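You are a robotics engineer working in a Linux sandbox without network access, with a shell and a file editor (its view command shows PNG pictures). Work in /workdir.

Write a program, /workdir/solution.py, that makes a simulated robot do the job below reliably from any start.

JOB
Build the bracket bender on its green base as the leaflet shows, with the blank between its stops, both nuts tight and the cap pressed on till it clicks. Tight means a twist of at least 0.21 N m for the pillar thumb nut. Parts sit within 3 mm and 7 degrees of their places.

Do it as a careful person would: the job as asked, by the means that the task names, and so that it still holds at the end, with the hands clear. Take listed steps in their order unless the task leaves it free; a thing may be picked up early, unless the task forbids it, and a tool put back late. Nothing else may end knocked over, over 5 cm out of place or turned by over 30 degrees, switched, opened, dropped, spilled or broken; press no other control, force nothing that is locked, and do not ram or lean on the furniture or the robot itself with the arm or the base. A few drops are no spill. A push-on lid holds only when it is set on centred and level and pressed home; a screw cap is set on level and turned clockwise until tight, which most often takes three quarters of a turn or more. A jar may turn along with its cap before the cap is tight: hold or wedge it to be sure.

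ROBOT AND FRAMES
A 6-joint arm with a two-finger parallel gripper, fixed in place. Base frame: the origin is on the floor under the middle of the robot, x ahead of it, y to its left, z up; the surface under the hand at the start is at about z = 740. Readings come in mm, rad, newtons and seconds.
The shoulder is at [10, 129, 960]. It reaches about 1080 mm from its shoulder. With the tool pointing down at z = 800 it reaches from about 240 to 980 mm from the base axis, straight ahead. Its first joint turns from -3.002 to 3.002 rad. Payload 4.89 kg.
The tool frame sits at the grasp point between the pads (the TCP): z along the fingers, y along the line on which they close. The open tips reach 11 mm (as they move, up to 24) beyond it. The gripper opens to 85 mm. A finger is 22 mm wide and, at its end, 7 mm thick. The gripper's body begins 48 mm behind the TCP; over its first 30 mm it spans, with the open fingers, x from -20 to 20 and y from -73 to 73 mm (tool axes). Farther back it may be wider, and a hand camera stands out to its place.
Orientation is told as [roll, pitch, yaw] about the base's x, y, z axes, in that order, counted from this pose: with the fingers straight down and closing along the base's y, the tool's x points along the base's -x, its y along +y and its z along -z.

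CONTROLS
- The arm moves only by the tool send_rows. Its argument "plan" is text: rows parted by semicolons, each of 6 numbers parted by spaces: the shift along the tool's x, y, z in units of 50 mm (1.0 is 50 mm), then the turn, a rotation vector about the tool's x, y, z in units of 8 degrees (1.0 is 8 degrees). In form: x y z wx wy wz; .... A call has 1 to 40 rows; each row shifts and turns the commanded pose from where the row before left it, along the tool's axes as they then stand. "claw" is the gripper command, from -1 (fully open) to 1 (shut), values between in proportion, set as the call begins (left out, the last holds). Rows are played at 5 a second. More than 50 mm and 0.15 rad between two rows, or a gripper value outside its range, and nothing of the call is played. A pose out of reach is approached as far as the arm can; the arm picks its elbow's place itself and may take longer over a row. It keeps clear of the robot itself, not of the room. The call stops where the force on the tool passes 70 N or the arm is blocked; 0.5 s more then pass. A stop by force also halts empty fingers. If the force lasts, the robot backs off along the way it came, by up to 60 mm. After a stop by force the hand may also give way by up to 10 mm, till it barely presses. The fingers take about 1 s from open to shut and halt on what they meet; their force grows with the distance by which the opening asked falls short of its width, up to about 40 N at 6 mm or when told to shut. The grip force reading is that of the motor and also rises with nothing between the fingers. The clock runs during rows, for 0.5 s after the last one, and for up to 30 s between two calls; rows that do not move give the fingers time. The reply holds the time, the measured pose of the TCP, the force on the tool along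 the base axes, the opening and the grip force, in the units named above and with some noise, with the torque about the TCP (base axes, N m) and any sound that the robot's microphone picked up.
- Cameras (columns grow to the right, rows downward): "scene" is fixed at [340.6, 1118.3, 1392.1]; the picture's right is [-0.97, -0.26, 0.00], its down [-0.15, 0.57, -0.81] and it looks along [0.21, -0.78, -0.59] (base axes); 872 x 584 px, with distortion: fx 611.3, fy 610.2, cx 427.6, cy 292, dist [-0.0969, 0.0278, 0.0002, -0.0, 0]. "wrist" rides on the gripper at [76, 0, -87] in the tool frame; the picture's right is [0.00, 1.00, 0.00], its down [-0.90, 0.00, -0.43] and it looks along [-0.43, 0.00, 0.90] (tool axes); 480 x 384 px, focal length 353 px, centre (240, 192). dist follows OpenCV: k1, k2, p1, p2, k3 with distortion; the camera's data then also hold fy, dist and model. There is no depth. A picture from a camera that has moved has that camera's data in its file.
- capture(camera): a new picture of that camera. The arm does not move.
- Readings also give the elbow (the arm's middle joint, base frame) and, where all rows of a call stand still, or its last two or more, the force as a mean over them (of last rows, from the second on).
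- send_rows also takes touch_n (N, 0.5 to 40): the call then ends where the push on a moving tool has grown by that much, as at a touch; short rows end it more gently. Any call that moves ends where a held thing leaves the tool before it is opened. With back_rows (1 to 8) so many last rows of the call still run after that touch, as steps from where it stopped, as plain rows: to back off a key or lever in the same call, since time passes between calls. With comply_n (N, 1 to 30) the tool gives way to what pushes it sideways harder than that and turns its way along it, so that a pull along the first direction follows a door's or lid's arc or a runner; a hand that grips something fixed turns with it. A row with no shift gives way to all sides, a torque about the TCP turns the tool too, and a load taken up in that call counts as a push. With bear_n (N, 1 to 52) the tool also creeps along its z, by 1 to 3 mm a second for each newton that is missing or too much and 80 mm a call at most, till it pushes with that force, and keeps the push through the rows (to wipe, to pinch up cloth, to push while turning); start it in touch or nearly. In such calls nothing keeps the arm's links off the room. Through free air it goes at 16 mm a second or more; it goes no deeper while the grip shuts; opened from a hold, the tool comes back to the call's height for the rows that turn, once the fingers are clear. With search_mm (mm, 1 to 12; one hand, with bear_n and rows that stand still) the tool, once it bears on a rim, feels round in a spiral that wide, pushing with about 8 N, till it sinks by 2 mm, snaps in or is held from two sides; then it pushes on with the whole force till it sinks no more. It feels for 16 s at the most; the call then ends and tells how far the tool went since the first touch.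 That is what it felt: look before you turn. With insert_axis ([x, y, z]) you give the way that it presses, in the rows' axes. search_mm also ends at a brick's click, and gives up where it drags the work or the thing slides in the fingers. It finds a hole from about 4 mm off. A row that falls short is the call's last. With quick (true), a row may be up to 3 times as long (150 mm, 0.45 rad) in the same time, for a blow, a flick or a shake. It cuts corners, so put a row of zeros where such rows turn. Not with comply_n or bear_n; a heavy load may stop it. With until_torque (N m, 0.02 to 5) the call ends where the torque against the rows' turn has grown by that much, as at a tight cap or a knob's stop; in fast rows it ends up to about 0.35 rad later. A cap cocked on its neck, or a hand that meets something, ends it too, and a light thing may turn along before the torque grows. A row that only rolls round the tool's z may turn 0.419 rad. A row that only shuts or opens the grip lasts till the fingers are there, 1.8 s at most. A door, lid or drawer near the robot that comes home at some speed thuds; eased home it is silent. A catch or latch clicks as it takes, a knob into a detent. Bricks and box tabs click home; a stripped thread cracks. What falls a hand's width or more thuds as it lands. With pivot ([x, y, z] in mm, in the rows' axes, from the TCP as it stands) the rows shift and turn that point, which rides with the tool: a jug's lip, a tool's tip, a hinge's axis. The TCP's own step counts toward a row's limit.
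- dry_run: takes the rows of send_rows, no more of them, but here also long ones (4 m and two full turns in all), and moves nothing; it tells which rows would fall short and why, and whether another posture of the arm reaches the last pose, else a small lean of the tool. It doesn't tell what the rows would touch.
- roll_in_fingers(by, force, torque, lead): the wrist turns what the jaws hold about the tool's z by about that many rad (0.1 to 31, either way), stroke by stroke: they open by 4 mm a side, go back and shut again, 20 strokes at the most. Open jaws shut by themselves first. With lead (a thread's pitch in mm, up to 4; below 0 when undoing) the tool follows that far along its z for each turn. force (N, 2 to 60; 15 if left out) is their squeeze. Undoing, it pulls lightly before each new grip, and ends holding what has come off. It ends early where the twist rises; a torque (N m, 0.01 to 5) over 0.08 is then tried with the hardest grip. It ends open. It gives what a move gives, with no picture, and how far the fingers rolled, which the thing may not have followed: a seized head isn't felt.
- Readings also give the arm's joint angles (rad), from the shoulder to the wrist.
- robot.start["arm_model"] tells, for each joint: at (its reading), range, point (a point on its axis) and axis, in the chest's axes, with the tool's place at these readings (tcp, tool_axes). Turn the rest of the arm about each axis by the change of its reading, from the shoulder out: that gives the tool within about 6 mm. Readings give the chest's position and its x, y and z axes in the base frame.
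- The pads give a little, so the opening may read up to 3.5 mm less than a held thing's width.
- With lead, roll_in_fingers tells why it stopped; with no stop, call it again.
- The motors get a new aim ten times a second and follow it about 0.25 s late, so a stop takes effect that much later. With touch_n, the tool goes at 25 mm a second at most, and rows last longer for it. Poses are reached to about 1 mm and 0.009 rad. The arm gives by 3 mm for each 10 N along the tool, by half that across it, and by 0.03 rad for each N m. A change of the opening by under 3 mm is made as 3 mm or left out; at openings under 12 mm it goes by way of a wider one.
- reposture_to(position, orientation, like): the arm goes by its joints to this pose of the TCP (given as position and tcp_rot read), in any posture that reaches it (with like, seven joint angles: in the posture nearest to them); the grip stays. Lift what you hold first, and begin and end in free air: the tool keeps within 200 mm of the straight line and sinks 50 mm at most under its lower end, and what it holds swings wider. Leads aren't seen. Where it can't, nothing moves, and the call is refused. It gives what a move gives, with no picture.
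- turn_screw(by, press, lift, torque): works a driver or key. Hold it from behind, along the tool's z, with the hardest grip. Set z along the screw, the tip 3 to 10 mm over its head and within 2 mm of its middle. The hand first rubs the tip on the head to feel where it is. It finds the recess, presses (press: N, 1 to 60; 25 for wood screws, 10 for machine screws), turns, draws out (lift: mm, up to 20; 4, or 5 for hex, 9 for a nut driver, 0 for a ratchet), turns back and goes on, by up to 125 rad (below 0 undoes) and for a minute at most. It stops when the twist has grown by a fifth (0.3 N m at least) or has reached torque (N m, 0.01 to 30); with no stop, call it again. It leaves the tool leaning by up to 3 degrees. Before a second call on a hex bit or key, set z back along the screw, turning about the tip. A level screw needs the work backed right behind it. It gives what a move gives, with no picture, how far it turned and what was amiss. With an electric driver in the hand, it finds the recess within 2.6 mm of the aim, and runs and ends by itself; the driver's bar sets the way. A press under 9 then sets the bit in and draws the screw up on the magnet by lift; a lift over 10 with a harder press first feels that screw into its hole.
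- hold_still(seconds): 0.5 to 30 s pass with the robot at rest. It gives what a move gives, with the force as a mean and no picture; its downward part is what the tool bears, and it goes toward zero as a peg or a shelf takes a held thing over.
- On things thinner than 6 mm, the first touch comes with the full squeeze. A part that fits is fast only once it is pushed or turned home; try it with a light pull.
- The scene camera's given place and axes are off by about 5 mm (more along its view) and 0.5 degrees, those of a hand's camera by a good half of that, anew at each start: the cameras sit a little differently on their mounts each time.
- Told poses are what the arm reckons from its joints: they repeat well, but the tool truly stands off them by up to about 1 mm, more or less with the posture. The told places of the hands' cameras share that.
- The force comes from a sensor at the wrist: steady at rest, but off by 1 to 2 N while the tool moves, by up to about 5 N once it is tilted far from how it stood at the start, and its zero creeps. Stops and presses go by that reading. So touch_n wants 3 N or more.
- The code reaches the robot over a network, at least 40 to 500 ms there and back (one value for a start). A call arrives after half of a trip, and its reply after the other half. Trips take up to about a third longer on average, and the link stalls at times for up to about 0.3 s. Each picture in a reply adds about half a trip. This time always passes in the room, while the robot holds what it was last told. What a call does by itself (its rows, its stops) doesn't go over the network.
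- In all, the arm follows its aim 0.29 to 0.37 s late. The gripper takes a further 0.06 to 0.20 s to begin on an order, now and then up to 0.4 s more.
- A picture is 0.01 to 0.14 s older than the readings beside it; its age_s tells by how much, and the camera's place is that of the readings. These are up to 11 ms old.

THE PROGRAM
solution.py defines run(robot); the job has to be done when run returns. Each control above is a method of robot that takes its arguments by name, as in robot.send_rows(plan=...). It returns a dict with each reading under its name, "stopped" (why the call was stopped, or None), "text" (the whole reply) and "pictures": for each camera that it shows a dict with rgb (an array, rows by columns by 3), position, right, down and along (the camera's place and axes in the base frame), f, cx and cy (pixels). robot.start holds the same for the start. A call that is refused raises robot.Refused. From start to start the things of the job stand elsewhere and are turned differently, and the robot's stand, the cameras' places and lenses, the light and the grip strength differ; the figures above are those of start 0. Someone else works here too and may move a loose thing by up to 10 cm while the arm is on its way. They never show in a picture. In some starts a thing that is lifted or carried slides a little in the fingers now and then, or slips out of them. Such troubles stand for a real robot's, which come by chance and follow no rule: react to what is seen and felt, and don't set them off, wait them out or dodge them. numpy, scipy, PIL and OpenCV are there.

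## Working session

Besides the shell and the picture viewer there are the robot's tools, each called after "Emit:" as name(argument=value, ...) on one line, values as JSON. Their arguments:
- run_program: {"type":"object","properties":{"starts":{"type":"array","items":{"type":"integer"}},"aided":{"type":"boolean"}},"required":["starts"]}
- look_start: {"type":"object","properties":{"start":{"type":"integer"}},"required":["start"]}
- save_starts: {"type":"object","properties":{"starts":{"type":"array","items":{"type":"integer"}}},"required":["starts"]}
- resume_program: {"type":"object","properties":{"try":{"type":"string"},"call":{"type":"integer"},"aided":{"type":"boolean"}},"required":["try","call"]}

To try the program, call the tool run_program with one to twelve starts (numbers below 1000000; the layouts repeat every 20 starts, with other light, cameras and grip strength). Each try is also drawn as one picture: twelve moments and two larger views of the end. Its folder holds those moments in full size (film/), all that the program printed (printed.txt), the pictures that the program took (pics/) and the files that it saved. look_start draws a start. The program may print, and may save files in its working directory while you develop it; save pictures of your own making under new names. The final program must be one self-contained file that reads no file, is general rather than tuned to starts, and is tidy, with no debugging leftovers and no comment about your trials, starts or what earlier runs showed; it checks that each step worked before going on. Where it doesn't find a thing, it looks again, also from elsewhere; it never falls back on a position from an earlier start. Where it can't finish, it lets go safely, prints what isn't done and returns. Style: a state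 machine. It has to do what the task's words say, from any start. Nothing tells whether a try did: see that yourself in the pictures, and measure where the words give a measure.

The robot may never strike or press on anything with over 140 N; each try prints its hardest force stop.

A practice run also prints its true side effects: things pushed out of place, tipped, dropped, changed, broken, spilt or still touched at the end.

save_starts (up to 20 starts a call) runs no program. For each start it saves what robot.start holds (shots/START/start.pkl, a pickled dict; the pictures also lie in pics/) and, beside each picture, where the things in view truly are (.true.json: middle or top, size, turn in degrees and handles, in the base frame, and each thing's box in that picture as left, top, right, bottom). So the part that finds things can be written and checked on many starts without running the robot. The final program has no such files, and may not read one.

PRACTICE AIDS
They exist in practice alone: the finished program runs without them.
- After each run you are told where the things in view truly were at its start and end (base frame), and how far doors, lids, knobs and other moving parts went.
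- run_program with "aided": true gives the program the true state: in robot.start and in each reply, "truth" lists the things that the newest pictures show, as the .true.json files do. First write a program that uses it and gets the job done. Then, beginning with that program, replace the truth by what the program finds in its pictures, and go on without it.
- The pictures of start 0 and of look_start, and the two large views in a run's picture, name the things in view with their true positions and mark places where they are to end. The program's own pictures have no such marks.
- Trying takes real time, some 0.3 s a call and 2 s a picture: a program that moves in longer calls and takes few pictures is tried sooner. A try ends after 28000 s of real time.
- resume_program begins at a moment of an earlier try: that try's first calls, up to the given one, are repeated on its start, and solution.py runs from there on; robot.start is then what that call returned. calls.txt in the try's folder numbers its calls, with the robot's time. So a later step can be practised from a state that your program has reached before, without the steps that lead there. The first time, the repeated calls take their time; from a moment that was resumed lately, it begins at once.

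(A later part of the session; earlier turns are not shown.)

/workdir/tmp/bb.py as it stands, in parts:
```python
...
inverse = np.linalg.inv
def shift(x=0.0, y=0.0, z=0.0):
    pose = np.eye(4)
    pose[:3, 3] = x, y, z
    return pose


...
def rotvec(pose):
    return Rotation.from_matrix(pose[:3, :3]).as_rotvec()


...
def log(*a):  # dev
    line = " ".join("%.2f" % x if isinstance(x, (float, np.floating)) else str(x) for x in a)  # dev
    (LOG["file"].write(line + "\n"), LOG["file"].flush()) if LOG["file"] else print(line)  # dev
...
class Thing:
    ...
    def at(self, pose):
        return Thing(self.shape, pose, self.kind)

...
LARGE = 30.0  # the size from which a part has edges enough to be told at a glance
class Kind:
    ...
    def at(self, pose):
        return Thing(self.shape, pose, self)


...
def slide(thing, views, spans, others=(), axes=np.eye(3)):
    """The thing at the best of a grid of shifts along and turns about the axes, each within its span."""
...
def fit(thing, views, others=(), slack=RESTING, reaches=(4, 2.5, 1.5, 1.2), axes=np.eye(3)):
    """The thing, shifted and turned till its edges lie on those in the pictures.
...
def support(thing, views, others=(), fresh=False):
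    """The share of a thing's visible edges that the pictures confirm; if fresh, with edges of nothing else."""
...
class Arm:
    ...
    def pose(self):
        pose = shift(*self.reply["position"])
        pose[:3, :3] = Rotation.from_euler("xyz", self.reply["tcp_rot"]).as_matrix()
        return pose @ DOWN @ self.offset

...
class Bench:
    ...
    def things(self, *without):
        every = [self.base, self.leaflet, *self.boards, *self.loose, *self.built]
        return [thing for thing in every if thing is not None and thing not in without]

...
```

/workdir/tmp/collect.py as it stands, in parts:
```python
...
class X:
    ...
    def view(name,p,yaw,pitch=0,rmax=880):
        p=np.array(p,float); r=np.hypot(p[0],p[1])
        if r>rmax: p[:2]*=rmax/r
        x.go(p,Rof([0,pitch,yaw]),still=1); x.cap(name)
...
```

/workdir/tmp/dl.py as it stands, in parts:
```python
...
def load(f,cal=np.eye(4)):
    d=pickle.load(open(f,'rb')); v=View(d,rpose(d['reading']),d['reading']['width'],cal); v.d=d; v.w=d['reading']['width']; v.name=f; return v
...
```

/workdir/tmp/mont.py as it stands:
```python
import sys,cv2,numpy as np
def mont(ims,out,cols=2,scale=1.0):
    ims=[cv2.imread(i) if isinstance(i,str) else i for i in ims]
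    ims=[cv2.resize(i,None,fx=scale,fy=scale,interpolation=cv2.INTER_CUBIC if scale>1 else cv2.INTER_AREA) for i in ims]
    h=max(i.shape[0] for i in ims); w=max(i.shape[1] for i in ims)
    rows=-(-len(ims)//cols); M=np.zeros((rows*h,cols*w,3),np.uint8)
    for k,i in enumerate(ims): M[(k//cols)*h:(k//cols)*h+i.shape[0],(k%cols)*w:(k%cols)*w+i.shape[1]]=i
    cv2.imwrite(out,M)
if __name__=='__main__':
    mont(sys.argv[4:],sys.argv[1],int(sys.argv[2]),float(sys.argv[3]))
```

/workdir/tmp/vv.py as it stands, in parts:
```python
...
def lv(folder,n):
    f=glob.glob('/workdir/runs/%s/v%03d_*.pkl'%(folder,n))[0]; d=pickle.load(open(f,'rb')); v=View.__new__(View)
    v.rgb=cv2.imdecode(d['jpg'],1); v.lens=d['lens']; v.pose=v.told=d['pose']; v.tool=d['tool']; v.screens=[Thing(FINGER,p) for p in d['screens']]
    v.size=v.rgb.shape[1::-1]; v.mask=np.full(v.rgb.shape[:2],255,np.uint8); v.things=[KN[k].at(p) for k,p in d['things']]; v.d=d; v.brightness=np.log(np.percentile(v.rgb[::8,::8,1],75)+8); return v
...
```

```bash
cd /workdir; cat src/80_build.py
```

```text
# ---------------------------------------------------------------- the job

TWIST, PITCH = 0.3, 1.25  # of the thumb nuts
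TRIES = 14  # the troubles and detours that one step may take


def clicked(sounds):
    return "click" in sounds or "snap" in sounds


class Builder:
    """The state machine. Each state does one thing, checks it and returns the next state."""

    def __init__(self, robot):
        self.robot, self.arm = robot, Arm(robot)
        self.bench = Bench(self.arm)
        self.planner = Planner(self.bench)
        self.todo, self.troubles, self.hunts = list(STEPS), 0, 0
        self.part = self.grip = self.load = self.slant = self.landing = None
        self.ready, self.studied, self.taken = False, {}, False

    @property
    def step(self):
        return self.todo[0]

    def run(self, state):
        while state:
            log("%s t=%.0f cpu=%.0f call=%d" % (state.__name__.upper(), self.arm.reply["time_s"], time.process_time(), LOG["calls"]), *([self.step.kind.name, self.step.x] if self.todo else []))  # dev
            snapshot(self, state)  # dev
            try:
                state = state()
            except (Trouble, self.robot.Refused) as trouble:
                print(f"{state.__name__}: {trouble}"[:110])
                log("TROUBLE", trouble)  # dev
                self.troubles += 1
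                after = {self.set_aside: self.withdraw, self.withdraw: None}
                state = after.get(state, self.recover if self.troubles < TRIES else self.give_up)
            except Exception as e:  # dev
                log(traceback.format_exc())  # dev
                print("CRASH", repr(e)[:80])  # dev
                return  # dev

    # Getting to know the bench

    def find_base(self):
        bench = self.bench
        if self.troubles:
            self.arm.go(turn(z=0.4 * (-1) ** self.troubles) @ hand_down(420, 0, TABLE_Z + 420))
        views = [bench.picture("scene"), bench.picture()]
        seeds = patches(BASE, views, (500, 150), 750, 1)
        bench.boards = patches(DIE_BOARD, views, seeds[0].middle, 520, 2) if seeds else []
        if len(bench.boards) < 2:
            raise Trouble("the base and the two boards are not in sight")
        bench.base = seeds[0]
        view = bench.look(bench.base.pose[:3, 3], 440)
        for seed in patches(BASE, [view], bench.base.middle, 250, 1):
            bench.base = fit(slide(seed, [view], (16, 16, 0, 0, 0, 0.08)), [view], slack=(20, 20, 5, 0.02, 0.02, 0.5))
        if support(bench.base, [view]) < 0.4:
            raise Trouble("the green patch is not the base")
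        return self.find_boards

    def find_boards(self):
        kinds = [DIE_BOARD, PUNCH_BOARD]
        for board in self.bench.boards:
            if not self.bench.seek_board(board, kinds):
                raise Trouble("a patch of wood is not one of the boards")
            kinds.remove(board.kind)
        return self.find_leaflet

    def find_leaflet(self):
        bench, back = self.bench, self.bench.backward()
        ahead = np.array([np.cos(back), np.sin(back), 0])
        bench.leaflet = next(laid(LEAFLET, LEAFLET.rests[0], bench.table + 2, [0]))
        upright = bench.leaflet.pose
        bench.leaflet.pose = shift(*bench.base.middle[:2] + 220 * ahead[:2]) @ turn(z=back) @ upright
        view = bench.look(bench.leaflet.middle, 480, back, 0.25 * np.cross(ahead, UP)[:2])
        view.explain(bench.things(bench.leaflet), [])
        choices = [LEAFLET.at(turn(z=back + yaw) @ upright) for yaw in spread(-0.3, 0.3, 0.03)]
        for seed in itertools.islice(Relief([view], bench.leaflet.middle, 400, 3.5).peaks(choices), 1):
            leaflet = fit(slide(seed, [view], (10, 10, 0, 0, 0, 0.04)), [view])
            log("  leaflet", ps(leaflet), support(leaflet, [view]), apart(leaflet.pose, bench.leaflet.pose))  # dev
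            if support(leaflet, [view]) > 0.3 and apart(leaflet.pose, bench.leaflet.pose) < 120:
                bench.leaflet = leaflet
        return self.adjust_camera

    def adjust_camera(self):
        bench, back = self.bench, self.bench.backward()
        ahead, left = turn(z=back)[:2, :2].T
        views = [bench.look(bench.base.pose[:3, 3], distance, back + yaw, swing) for distance, yaw, swing in (
            (240, 0, (0, 0)), (240, 1.4, (0, 0)), (240, -1.4, (0, 0)), (240, 0, 0.4 * ahead), (240, 0, -0.4 * ahead),
            (240, 0, 0.35 * left), (340, 0, (0, 0)))]
        found = calibrate(views, bench.base)
        offset = found and pads_offset(views)
        if offset is None:
            raise Trouble("the base and the fingers are not clear in the pictures")
        bench.correction, bench.base = found
        self.arm.offset, self.arm.aim = self.arm.offset @ offset, self.arm.aim @ offset
        bench.table = bench.base.pose[2, 3] + BASE.shape.low[2]
        log("  base", ps(bench.base), bench.table)  # dev
        return self.find_parts

    def find_parts(self):
        for board in self.bench.boards:
            self.bench.scan(board.middle, [home[0] for home in HOMES[board.kind]])
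        self.ready, self.troubles = True, 0
        return self.choose

    def hunt(self):
        """Looks for parts whose places are not known: where one was last, then all over the bench."""
        bench = self.bench
        home = next(board for board in bench.boards if any(entry[0] is self.step.kind for entry in HOMES[board.kind]))
        front = bench.base.middle - 220 * turn(z=bench.backward())[:3, 0]
        places = [home.middle, bench.base.middle, front, *(board.middle for board in bench.boards if board is not home)]
        places = ([] if self.part is None else [self.part.middle]) + places
        rounds, number = divmod(self.hunts, len(places))
        if rounds > 1:
            return self.give_up
        self.hunts += 1
        doubtful = bench.scan(places[number], [step.kind for step in self.todo], twist=0.8 * rounds)
        if all(part.kind is not self.step.kind for part in bench.loose):
            bench.venture([guess for guess in doubtful if guess[0].kind is self.step.kind])
        return self.choose

    # One part

    def choose(self):
        """Picks the part for the next step, and a grip on it."""
        if not self.todo or self.troubles >= TRIES:
            return self.give_up if self.todo else self.finish
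        parts = [part for part in self.bench.loose if part.kind is self.step.kind]
        if not parts or self.hunts < 2 and len(parts) < sum(step.kind is self.step.kind for step in self.todo):
            return self.hunt
        for self.part in sorted(parts, key=lambda part: (round(lean(part.pose)), apart(part.pose, self.bench.base.pose))):
            if self.part not in self.studied and (self.troubles or lean(self.part.pose) > 0.02):
                return self.study
            plan = self.planner.plan(self.part, self.step)
            if plan:
                self.grip, self.load, self.slant = plan
                return self.aim
        self.bench.loose.remove(self.part)
        raise Trouble(f"there is no room to grip the {self.part.kind.name}")

    def study(self):
        """Takes a close look at a part that may lie or lean."""
        bench, part = self.bench, self.part
        views, others = bench.look_round(part.middle), bench.things(part)
        guesses = [settle(guess, views, others) for guess in (part, *bench.rivals(part))]
        for g, s in guesses: log("   rival", ps(g), s)  # dev
        seen = polish(max(guesses, key=lambda guess: guess[1])[0], views, others)
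        self.studied[part] = verdict(seen, views, others)
        log("  study", ps(seen), self.studied[part])  # dev
        [keep("study", v, others + [seen]) for v in views]  # dev
        if self.studied[part] < 0.3:
            bench.loose.remove(part)
            raise Trouble(f"the {part.kind.name} is not where it was")
        part.pose = seen.pose
        return self.choose

    def aim(self):
        """Looks at the part from just over its grip, and moves the grip to where the part really is."""
        bench, part, grip = self.bench, self.part, self.grip
        bench.travel(grip.tool @ shift(z=-60), width=min(85, grip.opening + 30))
        view, others = bench.picture(), bench.things(part)
        seen = fit(part, [view], others, slack=(5, 5, 0.05, 0.001, 0.001, 0.2), reaches=(6, 4, 2.5, 1.5, 1.2))
        score = verdict(seen, [view], others)
        log("  aim", ps(seen), score, dp(part.pose, seen.pose))  # dev
        keep("aim", view, others + [seen])  # dev
        if score < min(0.35, 0.65 * self.studied.get(part, 1)):
            bench.loose.remove(part)
            raise Trouble(f"the {part.kind.name} is not where it was")
        change = seen.pose @ inverse(part.pose)
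        self.grip, part.pose = grip._replace(tool=change @ grip.tool), seen.pose
        return self.take

    def take(self):
        arm, bench, part, (tool, width, opening, _) = self.arm, self.bench, self.part, self.grip
        arm.go(tool @ shift(z=-min(55, 8 + 2 * part.shape.size)), width=opening)
        bench.loose.remove(part)
        growth = tip_reach(width) - tip_reach(opening)
        scant = part.hull[:, 2].max() - carry(tool, [0, 0, tip_reach(width)])[2] < 2
        if arm.creep(tool @ shift(z=(growth + 3) * scant), 6, 2.5, tool[:3, 2]):
            log("  floor", dp(tool, arm.pose))  # dev
            if (inverse(tool) @ arm.pose)[2, 3] < -2.5:
                raise Trouble(f"the fingers met something beside the {part.kind.name}")
            arm.play([arm.aim @ shift(z=-growth - 3.4), arm.aim @ shift(z=-growth - 0.4)])
        elif scant:
            arm.play([tool])
        log("  at", dp(tool, arm.pose), arm.width)  # dev
        x, _, z = (inverse(arm.pose) @ tool)[:3, 3]
        arm.set_width(0)
        log("  shut", arm.width, arm.reply["grip_force"], arm.reply["ft_force"])  # dev
        if not self.well_gripped():
            raise Trouble(f"the fingers did not shut on the {part.kind.name}")
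        bench.load, self.taken = self.load.at(shift(x, 0, z) @ self.load.pose), True
        if arm.creep(shift(z=21) @ arm.aim, 25, 3):
            raise Trouble(f"the {part.kind.name} does not come up")
        log("  lifted", arm.width, arm.reply["ft_force"], arm.reply["ft_torque"])  # dev
        return self.bring if self.slant is None else self.park

    def holding(self):
        return self.bench.load is not None and self.arm.width > 1

    def well_gripped(self):
        squash = 8 if self.step.kind in (SPRING, CAP) else 4
        return -squash < self.arm.width - self.grip.width < 1.5

    def see_load(self, view):
        """Checks in a picture that the part is in the hand, and how it has slid or swung there."""
        bench, held, axes = self.bench, self.bench.carried(), view.tool[:3, :3]
        if not self.holding():
            raise Trouble(f"the {held.kind.name} has left the fingers")
        large = held.shape.size > LARGE
        sunk = slide(held.at(shift(z=-5) @ held.pose), [view], (0, 0, 6, 0, 0, 0))
        swung = slide(held, [view], (5, 0, 8, 0, 0.12 if large else 0.25, 0), axes=axes)
        tight, loose = (0.3, 0.1, 0.3, 0.002, 0.002, 0.002), (2, 0.3, 2, 0.002, 0.1, 0.004)
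        tried = [(fit(guess, [view], slack=slack, axes=axes), doubt / (4 if large else 1))
                 for guess, slack, doubt in ((held, tight, 0), (sunk, tight, 0.06), (swung, loose, 0.16))]
        best = max(tried, key=lambda pair: support(pair[0], [view]) - pair[1])[0]
        for t, _ in tried: log("  load", "*" if t is best else " ", support(t, [view]), (t.middle - held.middle) @ axes, np.degrees(rotvec(inverse(view.tool) @ t.pose @ inverse(held.pose) @ view.tool)), self.arm.width)  # dev
        keep("load", view, bench.things() + [held])  # dev
        bench.load = held.at(inverse(view.tool) @ best.pose)

    def see_base(self, views, part):
        """Fits the base with all that is built on it, then the part that guides the present one, to close pictures."""
        bench = self.bench
        stack, others = bench.stack(), bench.things(bench.base, *bench.built) + [part]
        slack = (0.7, 0.7, 0.05, 0.0003, 0.0003, 0.004)
        near, far = (fit(guess, views, others, slack, (2.5, 2, 1.5, 1.2))
                     for guess in (stack, slide(stack, views, (8, 8, 0, 0, 0, 0.05), others)))
        score, seen = max((support(near, views, others), near), (support(far, views, others) - 0.15, far),
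                          key=lambda pair: pair[0])
        log("  stack", support(near, views, others), dp(stack.pose, near.pose), "far", support(far, views, others), dp(stack.pose, far.pose))  # dev
        if score < 0.4:
            raise Trouble("the base is not where it was")
        bench.move_base(seen.pose)
        for guide in (thing for thing in bench.built if thing.kind is self.step.on):
            others = bench.things(guide) + [part]
            seen = fit(guide, views, others, slack)
            log("  guide", guide.kind.name, support(seen, views, others), dp(guide.pose, seen.pose))  # dev
            if support(seen, views, others) > 0.12:
                guide.pose = seen.pose

    def put_down(self):
        """Sets the part down on free table, at the planned lean or else as it can be done, and lets go of it."""
        arm, bench, width = self.arm, self.bench, max(self.arm.width, self.grip.width)
        for looked in (False, True):
            ways = [(slant, 3) for slant in (self.slant or 0.0, *bench.load.kind.rests)]
            ways.append((lean(DOWN @ bench.load.pose), 30))
            landing = next(filter(None, (self.planner.parking(bench.load, width, *way) for way in ways)), None)
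            if landing is None:
                raise Trouble("there is no free table")
            (tool, short), rest = landing, bench.load.at(landing[0] @ bench.load.pose)
            above = shift(z=short + 20) @ tool
            bench.travel(above) if arm.miss(above) > 40 else arm.go(above)
            if not looked:
                self.see_load(bench.picture())
        touched = arm.creep(shift(z=short - 5) @ tool, 3, 0.8)
        log("  parked", touched, ps(rest), short, (arm.pose - tool)[:3, 3], arm.reply["ft_force"])  # dev
        arm.set_width(min(85, width + 14))
        self.part, bench.load, self.taken = rest, None, False
        bench.loose.append(rest)
        arm.go(arm.aim @ shift(z=-50), exact=False)

    def park(self):
        """Puts the part where it can be gripped better."""
        self.put_down()
        self.troubles += 1
        return self.choose

    def bring(self):
        """Takes the part over its place and looks at both."""
        bench, step = self.bench, self.step
        landing = self.planner.fitting(bench.load, self.grip.width, step)
        if landing is None:
            return self.park
        tool, short = landing
        bench.travel(shift(z=step.entry - step.z + 15) @ tool)
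        view = bench.picture()
        self.see_load(view)
        if not self.well_gripped():
            return self.park
        self.see_base([view], bench.carried())
        place = min(self.planner.places(step), key=lambda pose: abs(pose - tool @ bench.load.pose)[:3, :3].sum())
        landing = self.planner.landing(bench.load, self.grip.width, [place], self.planner.spare(step))
        if landing is None:
            raise Trouble(f"the {step.kind.name} has slid too far in the fingers")
        self.part, self.landing = bench.load.at(place), landing
        return self.insert

    def insert(self):
        arm, step, (tool, short) = self.arm, self.step, self.landing
        depth = step.entry - step.z
        arm.heard = ""
        arm.go(shift(z=depth + 13) @ tool)
        touched = arm.creep(shift(z=depth + 3) @ tool, 6, 2.5)
        log("  start", touched, dp(arm.aim, arm.pose))  # dev
        if not touched:
            arm.aim = arm.pose
            touched = arm.creep(shift(z=short or -2.5) @ tool, 8)
        log("  bottom", touched, (arm.pose - tool)[:3, 3], short, arm.reply["ft_force"])  # dev
        if touched and self.holding() and (arm.pose - tool)[2, 3] > {CAP: 8.5, NUT: 11}.get(step.kind, short + 2.5):
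            arm.bear(11, search_mm=4)
            log("  SEARCH", (arm.pose - tool)[:3, 3])  # dev
        if not self.holding() or (arm.pose - tool)[2, 3] > depth - 3:
            raise Trouble(f"the {step.kind.name} does not go in")
        if step.kind is NUT and not touched:
            raise Trouble("the nut has missed its thread")
        return self.screw if step.kind is NUT else self.release

    def screw(self):
        """Runs the nut down its thread till the twist rises."""
        arm, rolled = self.arm, 0.0
        self.bench.load = None
        while rolled < 70:
            stopped = arm.call("roll_in_fingers", by=20, force=15, torque=TWIST, lead=PITCH)
            rolled += max(arm.reply["fingers rolled"], 1)
            log("  roll", arm.pose[:3, 3], arm.width, rolled, stopped, arm.reply["strokes"])  # dev
            if stopped and "twist" in stopped:
                return self.try_nut
            if stopped:
                break
        raise Trouble("the nut does not run tight")

    def try_nut(self):
        """Measures the twist that the nut holds against a slow turn."""
        arm = self.arm
        arm.set_width(0)
        start, before = arm.aim, arm.reply["ft_torque"][2]
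        stopped = arm.play([start @ turn(z=0.012 * k) for k in range(1, 41)], until_torque=0.25)
        log("  try", stopped, arm.width, before, arm.reply["ft_torque"], dp(start, arm.pose))  # dev
        arm.set_width(self.grip.width + 10)
        if not stopped:
            return self.screw
        arm.go(shift(z=45) @ arm.aim, exact=False)
        return self.check

    def press(self):
        """Pushes the cap home with the shut finger tips."""
        arm = self.arm
        top = carry(self.planner.places(self.step)[0], [0, 0, CAP.height + tip_reach(0)])
        top = hand_down(*top, heading(arm.aim @ DOWN))
        arm.go(shift(z=25) @ top, width=0)
        touched = arm.creep(shift(z=-3) @ top, 6)
        log("  cap top", touched, (arm.pose - top)[:3, 3])  # dev
        for force in (15, 25, 35):
            if touched and not clicked(arm.heard):
                arm.bear(force, 2)
                log("  cap pressed", force, arm.heard, (arm.pose - top)[:3, 3])  # dev
        arm.go(shift(z=30) @ top, exact=False)
        if not clicked(arm.heard):
            raise Trouble("the cap did not click")
        return self.check

    def release(self):
        self.arm.set_width(self.grip.width + 7)
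        self.bench.load = None
        self.arm.go(self.arm.aim @ shift(z=-45), exact=False)
        return self.press if self.step.kind is CAP else self.check

    def judge(self, views):
        """The step's part as the pictures show it, in its place or stuck above it, and whether it is in its place."""
        bench, others = self.bench, self.bench.things()
        part = self.step.kind.at(min(self.planner.places(self.step),
                                     key=lambda pose: abs(pose - self.part.pose)[:3, :3].sum()))
        play = 1.0 if part.kind in (PLATE, BLANK) else 0.3
        seated = fit(part, views, others, slack=(play, play, 0.3, 0.002, 0.002, 0.02))
        raised = slide(part.at(shift(z=22) @ part.pose), views, (0, 0, 22, 0, 0, 0), others)
        raised = fit(raised, views, others, slack=(play, play, 3, 0.05, 0.05, 0.02))
        low, high = (verdict(guess, views, others) for guess in (seated, raised))
        log("  check", low, dp(part.pose, seated.pose), "raised", high, dp(part.pose, raised.pose))  # dev
        [keep("check", v, others + [seated]) for v in views]  # dev
        if high > max(0.4, low + 0.05) and raised.middle[2] - part.middle[2] > 3:
            return raised, False
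        return (part.at(shift(*(seated.middle - part.middle)[:2]) @ part.pose), True) if low > 0.35 else (None, False)

    def check(self):
        """Looks whether the part sits in its place, and from two sides if the first picture leaves a doubt."""
        arm, bench = self.arm, self.bench
        tool, width = shift(z=15) @ arm.aim, min(85, self.grip.width + 40)
        arm.go(tool, width=width if bench.room(tool, width) > 3 else None)
        views = [bench.picture()]
        self.see_base(views, self.part)
        part, seated = self.judge(views)
        if not seated:
            views = bench.look_round(self.part.middle)
            self.see_base(views, self.part)
            part, seated = self.judge(views)
        if not seated:
            raise Trouble(f"the {self.step.kind.name} is not in its place")
        return self.tick_off(part)

    def tick_off(self, part):
        self.bench.built.append(part)
        self.todo.pop(0)
        self.part, self.taken, self.troubles, self.hunts = None, False, 0, 0
        return self.choose

    # Trouble and the end

    def recover(self):
        """Gets the hand clear after a step that did not work; a part that it still holds gets another try."""
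        arm, bench = self.arm, self.bench
        self.studied = {}
        if not self.ready:
            return self.find_base
        if self.holding() and not arm.creep(shift(z=self.clearance()) @ arm.aim, 20, 4) and self.holding():
            bench.seek_base()
            return self.bring if self.slant is None and self.troubles % 3 else self.park
        if bench.load is not None:
            self.part, bench.load = bench.carried(), None
        self.clear_hand()
        self.hunts = 0
        return self.review if self.taken else self.choose

    def clearance(self):
        """How far the hand has to rise for a part in it to come off the pillars."""
        return max(5, self.bench.base.hull[:, 2].max() + 10 - self.bench.carried().hull[:, 2].min())

    def clear_hand(self):
        arm = self.arm
        if arm.width > 1 and arm.reply["grip_force"] > 5:
            arm.set_width(min(85, arm.width + 7))
        arm.go(arm.aim @ shift(z=-np.clip(self.bench.table + 200 - arm.aim[2, 3], 5, 45)), exact=False)

    def review(self):
        """Looks whether the base has been moved, and whether a part that was let go is in its place after all."""
        bench, step = self.bench, self.step
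        bench.seek_base()
        part, seated = self.judge(bench.look_round(carry(self.planner.places(step)[0], step.kind.shape.middle)))
        if part is not None and step.kind in (NUT, CAP) and (inverse(bench.base.pose) @ part.pose)[2, 3] < step.z + 10:
            self.part = part
            return self.press if step.kind is CAP else self.regrip
        if seated:
            return self.tick_off(part)
        if part is not None:
            bench.loose.append(part)
        self.taken = False
        return self.choose

    def regrip(self):
        """Sets the open fingers round a nut that is on its thread."""
        for self.grip, _ in self.planner.grips(self.part, side_grips(self.part, 0))[:1]:
            self.bench.travel(shift(z=35) @ self.grip.tool, width=self.grip.opening)
            if not self.arm.creep(self.grip.tool, 6, 2.5):
                return self.screw
        raise Trouble("the fingers do not get round the nut")

    def give_up(self):
        print("Not done:", ", ".join(step.kind.name for step in self.todo))
        return self.set_aside if self.holding() else self.withdraw

    def set_aside(self):
        self.arm.creep(shift(z=self.clearance()) @ self.arm.aim, 20, 4)
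        self.put_down()
        return self.withdraw

    def withdraw(self):
        self.clear_hand()

    def finish(self):
        self.arm.go(shift(z=80) @ self.arm.aim, exact=False)
        print("The bender is built: both nuts are tight and the cap has clicked.")


def run(robot):
    resumed = restore(robot)  # dev
    if resumed: return resumed[0].run(resumed[1])  # dev
    builder = Builder(robot)
    builder.run(builder.find_base)
```

```bash
cd /workdir; ls shots/0 shots/0/pics | head -20; python - <<'E'
import json,glob
f=sorted(glob.glob('shots/0/pics/*wrist*.true.json'))
print(f)
d=json.load(open(f[0]))
print(json.dumps(d)[:1200])
E
cat tmp/ed.py; cat build.sh; cat tmp/vv.py; cat tmp/rp.sh
```

```text
shots/0:
pics
start.pkl

shots/0/pics:
000_scene.json
000_scene.png
000_scene.true.json
000_wrist.json
000_wrist.png
000_wrist.true.json
['shots/0/pics/000_wrist.true.json']
{"time_s": 0.0, "things": [{"name": "bender base", "centre": [600.0, 325.0, 794.0], "size": [230.0, 92.0, 108.0], "yaw": -90.0, "tilt": 0, "foot_top_z": [740.0, 848.0], "box": [148, 151, 349, 235]}, {"name": "channel die", "centre": [677.0, 559.0, 761.0], "size": [136.0, 56.0, 24.0], "yaw": -85.0, "tilt": 0, "foot_top_z": [749.0, 773.0], "box": [373, 220, 480, 272]}, {"name": "scribed bracket blank", "centre": [609.0, 554.0, 762.0], "size": [114.0, 54.0, 2.0], "yaw": -85.0, "tilt": 0, "foot_top_z": [761.0, 762.0], "box": [389, 178, 480, 221]}, {"name": "punch plate", "centre": [672.0, 50.0, 763.0], "size": [220.0, 54.0, 12.0], "yaw": -90.0, "tilt": 0, "foot_top_z": [757.0, 769.0], "box": [0, 225, 122, 266]}, {"name": "forming punch", "centre": [586.0, 173.0, 776.0], "size": [44.0, 36.0, 54.0], "yaw": 83.0, "tilt": 0, "foot_top_z": [749.0, 803.0], "box": [89, 165, 133, 210]}, {"name": "steel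 dowel", "centre": [552.0, 552.0, 764.0], "size": [8.0, 8.0, 30.0], "yaw": -123.0, "tilt": 0, "foot_top_z": [749.0, 779.0], "box": [441, 149, 461, 163]}, {"name": "blank stop", "centre": [537.0, 520.0, 763.0], "size": [8.0, 8.0, 27.0], "yaw": -85.0, "tilt": 0, "foot_top_z": [750.0, 777.0], "box":
def sub(f,a,b):
    f='/workdir/src/'+f+'.py'; s=open(f).read(); assert s.count(a)==1,(f,a,s.count(a)); open(f,'w').write(s.replace(a,b))
def func(f,name,new):
    """replace a def/class (any indent) by name"""
    import re
    f='/workdir/src/'+f+'.py'; L=open(f).read().split('\n')
    idx=[i for i,l in enumerate(L) if re.match(r'\s*(def|class) %s\b'%name,l)]; assert len(idx)==1,(f,name,idx)
    i=idx[0]; ind=len(L[i])-len(L[i].lstrip()); j=i+1
    while j<len(L) and (not L[j].strip() or len(L[j])-len(L[j].lstrip())>ind): j+=1
    while not L[j-1].strip(): j-=1
    open(f,'w').write('\n'.join(L[:i]+(new.strip('\n').split('\n') if new.strip() else [])+L[j:]))
#!/bin/bash
# ./build.sh [dev [folder call state] | final]
cd /workdir; cat src/[0-9]*.py > tmp/bb.py
if [ "$1" = dev ]; then cp tmp/bb.py solution.py; if [ -n "$2" ]; then sed -i "s/^RESUME = None/RESUME = ('$2', $3, '$4')/" solution.py; fi; fi
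if [ "$1" = final ]; then grep -v '# dev$' tmp/bb.py > tmp/final.py; fi
# vv.py folder cols scale n1 n2 ... [crop] [raw]: montage of kept views with overlays
from dl import *
def lv(folder,n):
    f=glob.glob('/workdir/runs/%s/v%03d_*.pkl'%(folder,n))[0]; d=pickle.load(open(f,'rb')); v=View.__new__(View)
    v.rgb=cv2.imdecode(d['jpg'],1); v.lens=d['lens']; v.pose=v.told=d['pose']; v.tool=d['tool']; v.screens=[Thing(FINGER,p) for p in d['screens']]
    v.size=v.rgb.shape[1::-1]; v.mask=np.full(v.rgb.shape[:2],255,np.uint8); v.things=[KN[k].at(p) for k,p in d['things']]; v.d=d; v.brightness=np.log(np.percentile(v.rgb[::8,::8,1],75)+8); return v
if __name__=='__main__':
    a=sys.argv[1:]; ims=[]
    for n in [int(x) for x in a[3:] if x.isdigit()]:
        v=lv(a[0],n); s=float(a[2])
        if 'crop' in a:
            im=draw(v,v.things[-1:],4,crop=25,size=int(s),others=v.things)
            if 'both' in a:
                p=v.project(v.edges_of(v.things[-1],v.things[:-1])[0]); lo=np.maximum(p.min(0)-25,0).astype(int); hi=(p.max(0)+25).astype(int)
                ims.append(cv2.resize(v.rgb[lo[1]:hi[1],lo[0]:hi[0],::-1],im.shape[1::-1],interpolation=cv2.INTER_CUBIC))
        else: im=draw(v,[] if 'raw' in a else v.things,s)
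        cv2.putText(im,str(n),(3,14),0,.5,(0,0,255),1); ims.append(im)
    mont(ims,'/workdir/tmp/a.png',int(a[1]))
#!/bin/bash
# rp.sh folder lo hi
awk -v lo=$2 -v hi=$3 '/^[0-9]+ /{p=($1>=lo&&$1<=hi)} p' /workdir/runs/$1/replies.txt | sed -E 's/\| joints allow[^|]*//; s/\| chest position[^|]*\| chest axes: [^|]*//; s/\| mean force[^|]*//; s/\| elbow[^|]*//' | cut -c1-${4:-420}
```

```bash
cd /workdir; grep -n "PLATE\|plate" runs/018_start60/log.txt | head -30; awk '/AIM t=.*plate/{f=1} f{print; n++} n>75{exit}' runs/018_start60/log.txt | cut -c1-170
```

```text
44:  found plate (674.2 50.4 763.4) L0.0 Y-89.9 0.78
525:CHOOSE t=1138 cpu=71 call=427 plate 0
526:  plan plate (674.2 50.4 763.4) L0.0 Y-89.9 slant None open 68 room 10.80 lean 0.00 0.08 short 0.00 load [ 0.   -0.   24.85]
527:AIM t=1138 cpu=71 call=427 plate 0
528:  aim plate (673.8 49.3 763.4) L0.0 Y-89.8 0.64 (1.08 -0.37 -0.01 | -0.0 0.0 0.1)
530:TAKE t=1147 cpu=71 call=430 plate 0
534:BRING t=1160 cpu=71 call=434 plate 0
537:RECOVER t=1168 cpu=71 call=435 plate 0
538:REVIEW t=1169 cpu=71 call=436 plate 0
1084:  guide plate 0.12 (-0.07 0.50 -0.00 | 0.0 -0.0 0.1)
1091:  guide plate 0.21 (-0.21 -0.17 -0.00 | 0.0 0.0 0.5)
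AIM t=1138 cpu=71 call=427 plate 0
  aim plate (673.8 49.3 763.4) L0.0 Y-89.8 0.64 (1.08 -0.37 -0.01 | -0.0 0.0 0.1)
  [v098 aim]
TAKE t=1147 cpu=71 call=430 plate 0
  at (-0.40 0.23 0.19 | 0.1 -0.0 -0.0) 68.40
  shut 54.00 35.10 [0.9, -1.8, 5.0]
  lifted 54.00 [-0.1, -0.3, -3.8] [0.06, -0.03, -0.04]
BRING t=1160 cpu=71 call=434 plate 0
  HEARD thud stopped in row 32: the held thing left the tool; the commanded pose is now the measured one
TROUBLE the arm did not arrive (stopped in row 32: the held thing left the tool)
RECOVER t=1168 cpu=71 call=435 plate 0
REVIEW t=1169 cpu=71 call=436 plate 0
  seek base 0.53 (0.52 -0.15 0.01 | -0.0 -0.0 -0.3)
  [v099 seek]
  check 0.36 (-0.37 0.25 0.27 | -0.0 -0.0 0.4) raised 0.37 (-0.01 -0.23 5.13 | -1.0 -0.1 0.3)
  [v100 check]
  [v101 check]
CHOOSE t=1186 cpu=71 call=442 bush -90.00
  plan bush (543.1 87.9 759.1) L0.0 Y-0.0 slant None open 44 room 12.00 lean 0.00 0.08 short 0.00 load [-0.   0.  36.9]
AIM t=1186 cpu=72 call=442 bush -90.00
  aim bush (543.3 87.6 759.1) L0.0 Y-0.0 0.63 (0.21 -0.34 0.00 | -0.0 -0.0 -0.0)
  [v102 aim]
TAKE t=1192 cpu=72 call=444 bush -90.00
  at (0.05 -0.05 0.52 | -0.1 0.1 0.0) 44.00
  shut 30.00 36.30 [0.0, -0.3, 0.6]
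  lifted 30.00 [0.2, -0.2, -1.0] [0.02, 0.02, -0.02]
BRING t=1204 cpu=72 call=448 bush -90.00
  load * 0.58 [ 0.21 -0.08  0.31] [-0.02 -0.01 -0.  ] 30.00
  load   0.61 [ 0.09 -0.09  0.65] [-0.02 -0.02  0.  ] 30.00
  load   0.60 [-1.5  -0.06  3.07] [ 0.   -1.47  0.  ] 30.00
  [v103 load]
  stack 0.62 (-0.31 0.37 0.01 | 0.0 -0.0 0.2) far 0.54 (-0.13 -0.06 0.01 | 0.0 0.0 1.7)
INSERT t=1208 cpu=72 call=450 bush -90.00
  start False (0.49 -0.45 0.26 | -0.0 0.2 -0.0)
  bottom True [ 1.04  0.34 10.75] 0.00 [0.6, 0.5, 0.5]
  bear [1.8, 7.8, 6.5] {'stopped': None, 'the tool went since the first touch': [0.4, -0.7, -0.8]}
  SEARCH [ 1.66 -0.1  10.06]
RELEASE t=1239 cpu=72 call=455 bush -90.00
CHECK t=1243 cpu=72 call=457 bush -90.00
  stack 0.64 (-0.17 0.10 -0.00 | -0.0 -0.0 -0.0) far 0.59 (-0.15 -0.56 0.00 | 0.0 -0.0 -0.3)
  check 0.24 (-0.05 -0.09 -0.04 | 0.0 0.0 -0.0) raised 0.38 (-0.10 0.15 18.48 | 1.7 0.4 -0.0)
  [v104 check]
  stack 0.56 (0.07 0.22 0.00 | -0.0 -0.0 -0.0) far 0.46 (-0.80 0.12 0.01 | 0.0 0.0 0.6)
  check 0.33 (-0.23 0.05 -0.26 | -0.0 -0.0 0.0) raised 0.61 (-0.24 -0.22 12.29 | 0.8 4.1 0.0)
  [v105 check]
  [v106 check]
TROUBLE the bush is not in its place
RECOVER t=1257 cpu=72 call=463 bush -90.00
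REVIEW t=1259 cpu=72 call=464 bush -90.00
  seek base 0.68 (0.47 -0.47 0.00 | -0.0 -0.0 0.0)
  [v107 seek]
  check 0.33 (0.04 -0.11 -0.02 | 0.0 0.0 -0.0) raised 0.63 (-0.75 0.29 12.55 | 3.4 4.6 -0.0)
  [v108 check]
  [v109 check]
CHOOSE t=1274 cpu=73 call=470 bush -90.00
STUDY t=1274 cpu=73 call=470 bush -90.00
   rival bush (603.3 235.2 829.9) L5.8 Y29.5 0.77
   rival bush (603.6 235.3 828.8) L0.0 Y-20.8 0.60
   rival bush (601.1 235.8 832.7) L66.0 Y-14.2 0.46
   rival bush (605.7 233.7 832.8) L66.0 Y165.4 0.43
   rival bush (606.9 231.1 829.2) L180.0 Y150.6 0.40
  polish bush (603.3 235.2 829.9) L5.8 Y29.5 0.77 -> bush (602.9 235.1 829.8) L8.5 Y29.7 0.79
  study bush (603.3 235.2 829.9) L5.8 Y29.5 0.77
  [v110 study]
  [v111 study]
CHOOSE t=1285 cpu=73 call=474 bush -90.00
  plan bush (603.3 235.2 829.9) L5.8 Y29.5 slant None open 44 room 12.00 lean 5.79 0.08 short 18.05 load [-0.   0.  36.9]
AIM t=1285 cpu=75 call=474 bush -90.00
  aim bush (603.5 235.2 829.9) L5.8 Y28.7 0.49 (0.13 -0.12 0.01 | 0.1 -0.0 -0.8)
  [v112 aim]
TAKE t=1292 cpu=75 call=476 bush -90.00
  at (-0.54 -0.24 0.62 | 0.0 -0.1 -0.2) 44.00
  shut 29.60 35.90 [-0.3, -0.2, 0.8]
  lifted 29.60 [-0.8, -0.3, 0.1] [0.08, -0.14, -0.03]
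BRING t=1304 cpu=75 call=480 bush -90.00
  load * 0.52 [ 0.02 -0.08  0.17] [-0.01  0.02 -0.  ] 29.60
```

```bash
cd /workdir/tmp; cat dl.py; cat > t50.py <<'E'
# new see_load on saved views
from vv import *
import re
def new(held,view):
    axes=view.tool[:3,:3]
    swing=0.15 if held.shape.size>LARGE else 0.001
    firm=fit(held,[view],slack=(0.3,0.1,0.02,0.002,swing/15+.001,0.002),reaches=(2,1.5,1.2),axes=axes)
    sunk=slide(held.at(shift(z=-5)@held.pose),[view],(0,0,6,0,swing*(swing>.01),0),axes=axes)
    sunk=fit(sunk,[view],slack=(0.02,0.1,2,0.002,swing,0.002),reaches=(2,1.5,1.2),axes=axes)
    return firm,sunk
rows=[]
for f in sorted(glob.glob('/workdir/runs/01[78]_start*')):
    L=open(f+'/log.txt').read().split('\n')
    for i,l in enumerate(L):
        m=re.match(r'\s*\[v(\d+) load\]',l)
        if not m: continue
        ch=[x for x in L[i-3:i] if 'load *' in x]
        nxt=[x for x in L[i+1:i+9] if 'bottom' in x or 'SEARCH' in x or 'parked' in x]
        v=lv(os.path.basename(f),int(m.group(1))); held=v.things[-1]; axes=v.tool[:3,:3]
        a,b=new(held,v)
        def d(t): return np.r_[support(t,[v]),((t.middle-held.middle)@axes)[[0,2]],np.degrees(rotvec(inverse(v.tool)@t.pose@inverse(held.pose)@v.tool))[1]]
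        old=re.findall(r'\[(.*?)\]',ch[0]) if ch else ['0 0 0']*2
        oz=float(old[0].split()[2])
        bz=None
        for x in nxt:
            if 'bottom True' in x or 'SEARCH' in x: bz=float(re.findall(r'\[(.*?)\]',x)[0].split()[2])
        rows.append((os.path.basename(f),int(m.group(1)),held.kind.name,d(a),d(b),oz,bz,any('SEARCH' in x for x in nxt)))
pickle.dump(rows,open('t50.pkl','wb'))
E
cd /workdir; ./build.sh; cd tmp; time python t50.py; python - <<'E'
import pickle,numpy as np,collections
np.set_printoptions(precision=2,suppress=True)
R=pickle.load(open('/workdir/tmp/t50.pkl','rb'))
by=collections.defaultdict(list)
for r in R: by[r[2]].append(r)
for k,rs in by.items():
    A=np.array([r[3] for r in rs]);B=np.array([r[4] for r in rs])
    t=[r[5]+r[6] for r in rs if r[6] is not None]
    print(k,len(rs),'firm med',np.median(A,0),'sd x %.2f'%np.std(A[:,1]),'sunk med',np.median(B,0),'touch',np.percentile(t,[10,50,90]) if t else None)
print()
for r in R:
    if r[4][0]>r[3][0]+0.03 and (abs(r[4][2])>1.2 or abs(r[4][3])>1.5): print(r[0][1:3],r[0][-2:],r[1],r[2],r[3],r[4],'true',None if r[6] is None else round(r[5]+r[6],1),'S' if r[7] else '')
E
```

```text
import sys,pickle,glob,time; sys.path.insert(0,'/workdir/tmp')
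from bb import *
from mont import mont
np.set_printoptions(precision=3,suppress=True,linewidth=170)
def load(f,cal=np.eye(4)):
    d=pickle.load(open(f,'rb')); v=View(d,rpose(d['reading']),d['reading']['width'],cal); v.d=d; v.w=d['reading']['width']; v.name=f; return v
def draw(v,things,scale=2,crop=False,size=None,others=None):
    im=cv2.resize(v.rgb[:,:,::-1],None,fx=scale,fy=scale,interpolation=cv2.INTER_CUBIC); allp=[np.zeros((0,2))]
    for t in things:
        pts=v.project(v.edges_of(t,[o for o in (things if others is None else others) if o is not t])[0]); allp.append(pts)
        for q in (pts+.5)*scale-.5: cv2.circle(im,(int(round(q[0])),int(round(q[1]))),1 if scale>1.5 else 0,(255,0,255),-1)
    pts=np.vstack(allp)
    if crop and len(pts):
        lo=np.maximum(((pts.min(0)-crop)*scale).astype(int),0); hi=((pts.max(0)+crop)*scale).astype(int); im=im[lo[1]:hi[1],lo[0]:hi[0]]
    if size:
        k=size/max(im.shape[:2]); im=cv2.resize(im,None,fx=k,fy=k,interpolation=cv2.INTER_AREA)
    return im
def ps(t):
    p=t.pose; return '%s (%.1f %.1f %.1f) lean %.1f yaw %.1f'%(t.kind.name if t.kind else '',*t.middle,np.degrees(lean(p)),np.degrees(heading(p,0 if abs(p[2,2])>.9 else 2)))

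def rpose(r):
    p=shift(*r['position']); p[:3,:3]=Rotation.from_euler('xyz',r['tcp_rot']).as_matrix(); return p@DOWN
STS=(40,41,44,46,51,54,56,59)
def sv(st,run='009'):
    d=pickle.load(open(f'/workdir/runs/{run}_start{st}/survey.pkl','rb')); V={}
    for k,vs in d['views'].items():
        V[k]=[]
        for x in vs:
            L=x['lens']; T=x['told']
            p=dict(rgb=x['rgb'],f=L[0,0],fy=L[1,1],cx=L[0,2]+.5,cy=L[1,2]+.5,position=T[:3,3],right=T[:3,0],down=T[:3,1],along=T[:3,2])
            V[k].append(View(p,x['tool'],85,d['correction'] if x['rgb'].shape[1]==480 else np.eye(4)))
    return V,BASE.at(d['base']),d
KN={k.name:k for k in (BASE,DIE_BOARD,PUNCH_BOARD,LEAFLET,DOWEL,DIE,STOP,BLANK,SEAT,SPRING,PLATE,BUSH,PUNCH,WASHER,NUT,CAP)}
dowel 51 firm med [ 0.55 -0.05  0.   -0.  ] sd x 0.18 sunk med [ 0.52 -0.    3.47 -0.  ] touch [-1.26 -0.27  0.22]
die 24 firm med [ 0.32  0.09  0.   -0.03] sd x 0.13 sunk med [ 0.41  0.    1.94 -1.72] touch [0.56 1.72 7.79]
stop 53 firm med [ 0.55 -0.03 -0.   -0.  ] sd x 0.15 sunk med [0.52 0.   1.81 0.  ] touch [-1.21 -0.15  4.74]
blank 19 firm med [0.61 0.14 0.   0.16] sd x 0.32 sunk med [0.68 0.   0.35 0.26] touch [0.47 2.29 4.11]
spring seat 36 firm med [ 0.55 -0.02  0.    0.  ] sd x 0.14 sunk med [ 0.58  0.   -0.23  0.  ] touch [19.41 19.62 19.97]
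spring 40 firm med [0.33 0.02 0.   0.  ] sd x 0.16 sunk med [ 0.39 -0.    0.4   0.  ] touch [-0.08  0.53  1.23]
plate 10 firm med [0.14 0.06 0.   0.01] sd x 0.15 sunk med [ 0.25 -0.01  1.99 -0.72] touch [1.88 2.06 3.62]
bush 30 firm med [ 0.44  0.06  0.   -0.  ] sd x 0.11 sunk med [ 0.49 -0.01  0.57 -0.  ] touch [ 0.79 11.46 11.81]
punch 12 firm med [ 0.36  0.03 -0.   -0.2 ] sd x 0.17 sunk med [ 0.44  0.   -0.15  0.81] touch [1.2  1.42 2.02]
washer 23 firm med [ 0.62 -0.08 -0.   -0.  ] sd x 0.16 sunk med [ 0.61 -0.   -0.45 -0.  ] touch [ 1.28  7.36 18.26]
nut 18 firm med [ 0.57 -0.17 -0.    0.  ] sd x 0.32 sunk med [ 0.59 -0.   -0.35  0.  ] touch [6.79 6.96 7.55]
cap 11 firm med [ 0.55 -0.03  0.   -0.  ] sd x 0.21 sunk med [0.56 0.   0.49 0.  ] touch [2.09 2.55 3.11]

17 61 20 die [ 0.21  0.04  0.   -0.11] [ 0.4  -0.03  5.06  8.42] true None 
17 64 14 dowel [ 0.56  0.1   0.   -0.  ] [ 0.67 -0.03  1.21  0.  ] true None 
17 64 20 die [ 0.26  0.05  0.   -0.01] [ 0.42  0.02  3.81 -1.68] true 0.7 
17 64 29 blank [ 0.26 -0.27 -0.    0.63] [ 0.52  0.    3.66 -4.86] true None 
17 66 20 die [ 0.24  0.15  0.   -0.1 ] [ 0.38  0.    3.54 -2.81] true 0.5 
17 66 29 blank [ 0.44  0.52  0.   -0.04] [ 0.55  0.03  1.37 -2.85] true None 
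17 67 31 die [ 0.36  0.09 -0.   -0.37] [ 0.48  0.03  1.93 -2.46] true None 
17 67 34 stop [ 0.36  0.09  0.   -0.  ] [0.52 0.   1.81 0.  ] true -0.5 S
17 67 40 blank [0.61 0.62 0.   0.16] [ 0.68  0.    1.87 -0.81] true None 
17 67 43 spring seat [ 0.57  0.   -0.   -0.  ] [ 0.66  0.    1.3  -0.01] true None 
17 69 22 die [ 0.32  0.13 -0.   -0.46] [ 0.42  0.03  1.47 -2.08] true 1.7 
17 69 60 plate [ 0.15 -0.08  0.   -0.27] [ 0.21 -0.01  1.22 -1.32] true None 
17 71 20 die [0.29 0.1  0.   0.2 ] [ 0.42 -0.02  2.89  0.94] true None 
17 71 28 stop [0.43 0.07 0.   0.  ] [ 0.68 -0.01  2.06 -0.  ] true None 
17 71 34 stop [ 0.36 -0.12 -0.    0.  ] [ 0.52 -2.63  6.48 -0.  ] true None 
17 71 36 stop [ 0.25 -0.15 -0.    0.  ] [ 0.32  4.24 -3.04  0.  ] true None 
17 72 14 dowel [ 0.55  0.01  0.   -0.  ] [ 0.74 -0.02  1.8   0.  ] true None 
17 72 20 die [ 0.38  0.13  0.   -0.22] [ 0.42 -0.02  1.98 -2.09] true None 
17 72 26 stop [ 0.55 -0.01  0.   -0.  ] [0.7  0.   2.03 0.  ] true None 
17 72 35 spring seat [0.36 0.05 0.   0.  ] [ 0.6   0.03  2.73 -0.  ] true None 
17 72 38 spring [0.36 0.08 0.   0.  ] [ 0.5  -0.01  1.84  0.  ] true None 
17 74 48 dowel [ 0.35 -0.23 -0.    0.  ] [ 0.42 -0.01  6.52  0.  ] true None 
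18 60 46 dowel [ 0.27 -0.17 -0.    0.  ] [ 0.36  0.    4.   -0.  ] true None 
18 60 65 stop [ 0.35 -0.17 -0.   -0.  ] [0.39 0.01 3.52 0.  ] true None 
18 60 69 stop [ 0.51 -0.02 -0.   -0.  ] [ 0.57 -3.53  3.16 -0.  ] true None 
18 60 96 spring [ 0.34  0.05 -0.   -0.  ] [0.41 0.01 1.8  0.  ] true None 
18 60 183 bush [ 0.33  0.18  0.   -0.  ] [ 0.46  0.01  2.16 -0.  ] true 11.5 S
18 61 29 dowel [ 0.39 -0.22 -0.   -0.  ] [ 0.5   0.01 -1.22  0.  ] true None 
18 61 33 dowel [0.4 0.1 0.  0. ] [ 0.46  3.53 -2.07  0.  ] true None 
18 61 40 die [ 0.37 -0.2   0.    0.13] [ 0.43 -0.04  1.42  2.17] true None 
18 61 64 plate [ 0.12 -0.11  0.    0.08] [ 0.25 -0.02  2.75 -0.94] true None 
18 61 76 bush [ 0.43  0.02  0.   -0.  ] [ 0.56 -0.01  1.31  0.  ] true None 
18 62 45 spring [ 0.21  0.1   0.   -0.01] [ 0.26  1.32 -1.24 -0.01] true None 
18 62 52 plate [ 0.08 -0.05 -0.    0.02] [ 0.26 -0.02  4.01  0.72] true 4.0 
18 62 64 washer [ 0.41  0.17  0.   -0.  ] [ 0.54  0.    3.56 -0.  ] true 21.0 S
18 64 29 dowel [0.58 0.19 0.   0.  ] [ 0.79  0.01  1.32 -0.  ] true None 
18 64 32 die [ 0.29 -0.02  0.    0.03] [ 0.34  0.02  4.36 -3.25] true None 
18 64 41 blank [0.28 0.21 0.   0.43] [0.54 0.02 2.2  0.12] true None 
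18 64 44 spring seat [ 0.41 -0.09 -0.    0.  ] [ 0.63 -0.02  3.8   0.  ] true None 
18 64 52 spring [ 0.26 -0.07 -0.    0.  ] [ 0.41 -3.51  7.98 -0.  ] true None 
18 64 61 spring [ 0.3   0.08  0.   -0.  ] [ 0.39 -3.53  7.24 -0.  ] true None 
18 64 68 plate [ 0.16  0.25  0.   -0.46] [ 0.25 -0.01  1.23 -1.31] true 1.8 
18 64 98 cap [ 0.3   0.06  0.   -0.  ] [ 0.43 -3.53  5.62 -0.  ] true None 
18 66 17 dowel [ 0.49  0.12  0.   -0.  ] [ 0.72  0.02  3.4  -0.  ] true None 
18 66 20 die [ 0.3   0.16  0.   -0.17] [ 0.37  0.    2.66 -1.7 ] true None 
18 66 29 blank [0.51 0.41 0.   0.19] [0.68 0.02 1.42 0.47] true None 
18 66 43 spring [ 0.27 -0.01 -0.   -0.  ] [ 0.41 -4.1   7.19 -0.01] true None 
18 66 61 punch [ 0.4  -0.3  -0.   -1.08] [ 0.47  0.01 -1.06 -3.76] true None 
18 67 22 die [ 0.34 -0.12 -0.   -0.7 ] [ 0.42  0.    0.15 -1.66] true None 
18 71 20 die [ 0.32  0.2   0.   -0.16] [ 0.41  0.01  2.65 -1.98] true None 
18 71 28 stop [0.37 0.02 0.   0.  ] [ 0.5   0.01  1.33 -0.  ] true None 
18 71 32 stop [ 0.37 -0.03 -0.    0.  ] [ 0.5  -3.54  7.33 -0.  ] true None 
18 71 39 blank [0.64 0.53 0.   0.19] [ 0.73  0.    1.74 -0.97] true None 
18 71 55 spring [ 0.25  0.04 -0.    0.01] [ 0.42 -0.    1.77 -0.01] true None 
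18 71 58 plate [ 0.13  0.06 -0.    0.13] [0.28 0.01 3.7  0.79] true None 
18 71 67 punch [ 0.21  0.02 -0.    0.78] [ 0.3  -0.01 -1.29  1.99] true None 
18 72 14 dowel [0.49 0.05 0.   0.  ] [ 0.62 -0.03  1.35  0.  ] true None 
18 72 23 stop [ 0.52 -0.12 -0.    0.  ] [ 0.63  0.   -1.22  0.  ] true None 
18 72 26 stop [ 0.4  -0.02 -0.    0.  ] [ 0.49 -0.02  1.81  0.  ] true -1.2 S
18 72 32 spring seat [0.4  0.09 0.   0.  ] [ 0.59  0.    3.46 -0.  ] true 20.1 S
18 72 38 spring [ 0.39 -0.05 -0.    0.  ] [0.47 0.   1.99 0.  ] true None 
18 72 43 spring [ 0.33 -0.03 -0.    0.  ] [ 0.37 -3.52  2.8  -0.  ] true None 
18 72 50 plate [ 0.17 -0.16 -0.    0.09] [ 0.2  -0.02 -1.45 -0.51] true 2.1 S
18 74 59 dowel [ 0.45 -0.08 -0.    0.  ] [ 0.5  -3.53  3.93 -0.  ] true None 
18 74 66 die [ 0.18  0.16 -0.   -0.05] [ 0.27  0.01  1.63 -5.47] true None 
18 74 95 spring [ 0.33 -0.09 -0.   -0.01] [ 0.4  -3.54  5.41  0.01] true None 
18 74 115 punch [ 0.42 -0.22 -0.    0.33] [ 0.51  0.   -0.24  2.67] true None 
18 75 25 stop [ 0.47 -0.1  -0.    0.  ] [ 0.54 -0.01  7.39  0.  ] true -0.5 
18 75 31 blank [ 0.48 -0.57 -0.    0.16] [ 0.59  0.   -1.26  0.22] true None 
18 75 34 spring seat [ 0.45 -0.18 -0.   -0.  ] [ 0.53 -0.   -1.26  0.  ] true None 
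18 75 49 spring [ 0.23 -0.07 -0.    0.01] [ 0.55  3.54 -2.1   0.02] true None 
18 75 56 plate [ 0.12  0.06  0.   -0.01] [ 0.25 -0.    3.51  0.49] true None 
18 75 59 bush [0.42 0.03 0.   0.  ] [ 0.56  0.01  1.38 -0.  ] true None 
18 75 62 bush [ 0.4 -0.   0.   0. ] [ 0.49 -0.02  1.4   0.  ] true None 
18 75 65 punch [ 0.3   0.1  -0.   -0.28] [0.38 0.01 1.48 1.13] true 1.4 S
18 76 22 die [0.26 0.14 0.   0.01] [ 0.3  -0.02 -0.31 -2.23] true 7.9 S
18 76 38 die [ 0.18 -0.01  0.    0.32] [ 0.33 -0.01  1.71  4.54] true None 
18 76 42 die [ 0.21 -0.04  0.   -0.18] [ 0.26 -0.01  3.29 -2.68] true 7.6 S
18 76 90 stop [ 0.49 -0.17 -0.    0.  ] [ 0.59 -3.53  3.66  0.  ] true None 
18 76 94 stop [ 0.49  0.03 -0.   -0.  ] [ 0.55 -0.01  7.29 -0.  ] true 9.2 S
18 79 20 die [0.36 0.07 0.   0.42] [ 0.45 -0.01  3.35 -2.97] true None 
18 79 51 spring [ 0.27  0.09 -0.   -0.  ] [ 0.51 -3.55  7.1   0.01] true None 
18 79 58 plate [ 0.13  0.14  0.   -0.24] [ 0.23 -0.02  3.42  0.7 ] true None 
18 79 78 nut [ 0.57  0.59  0.   -0.  ] [ 0.63  0.    1.22 -0.  ] true 7.6 
real	0m6.101s
user	0m5.070s
sys	0m0.128s
```

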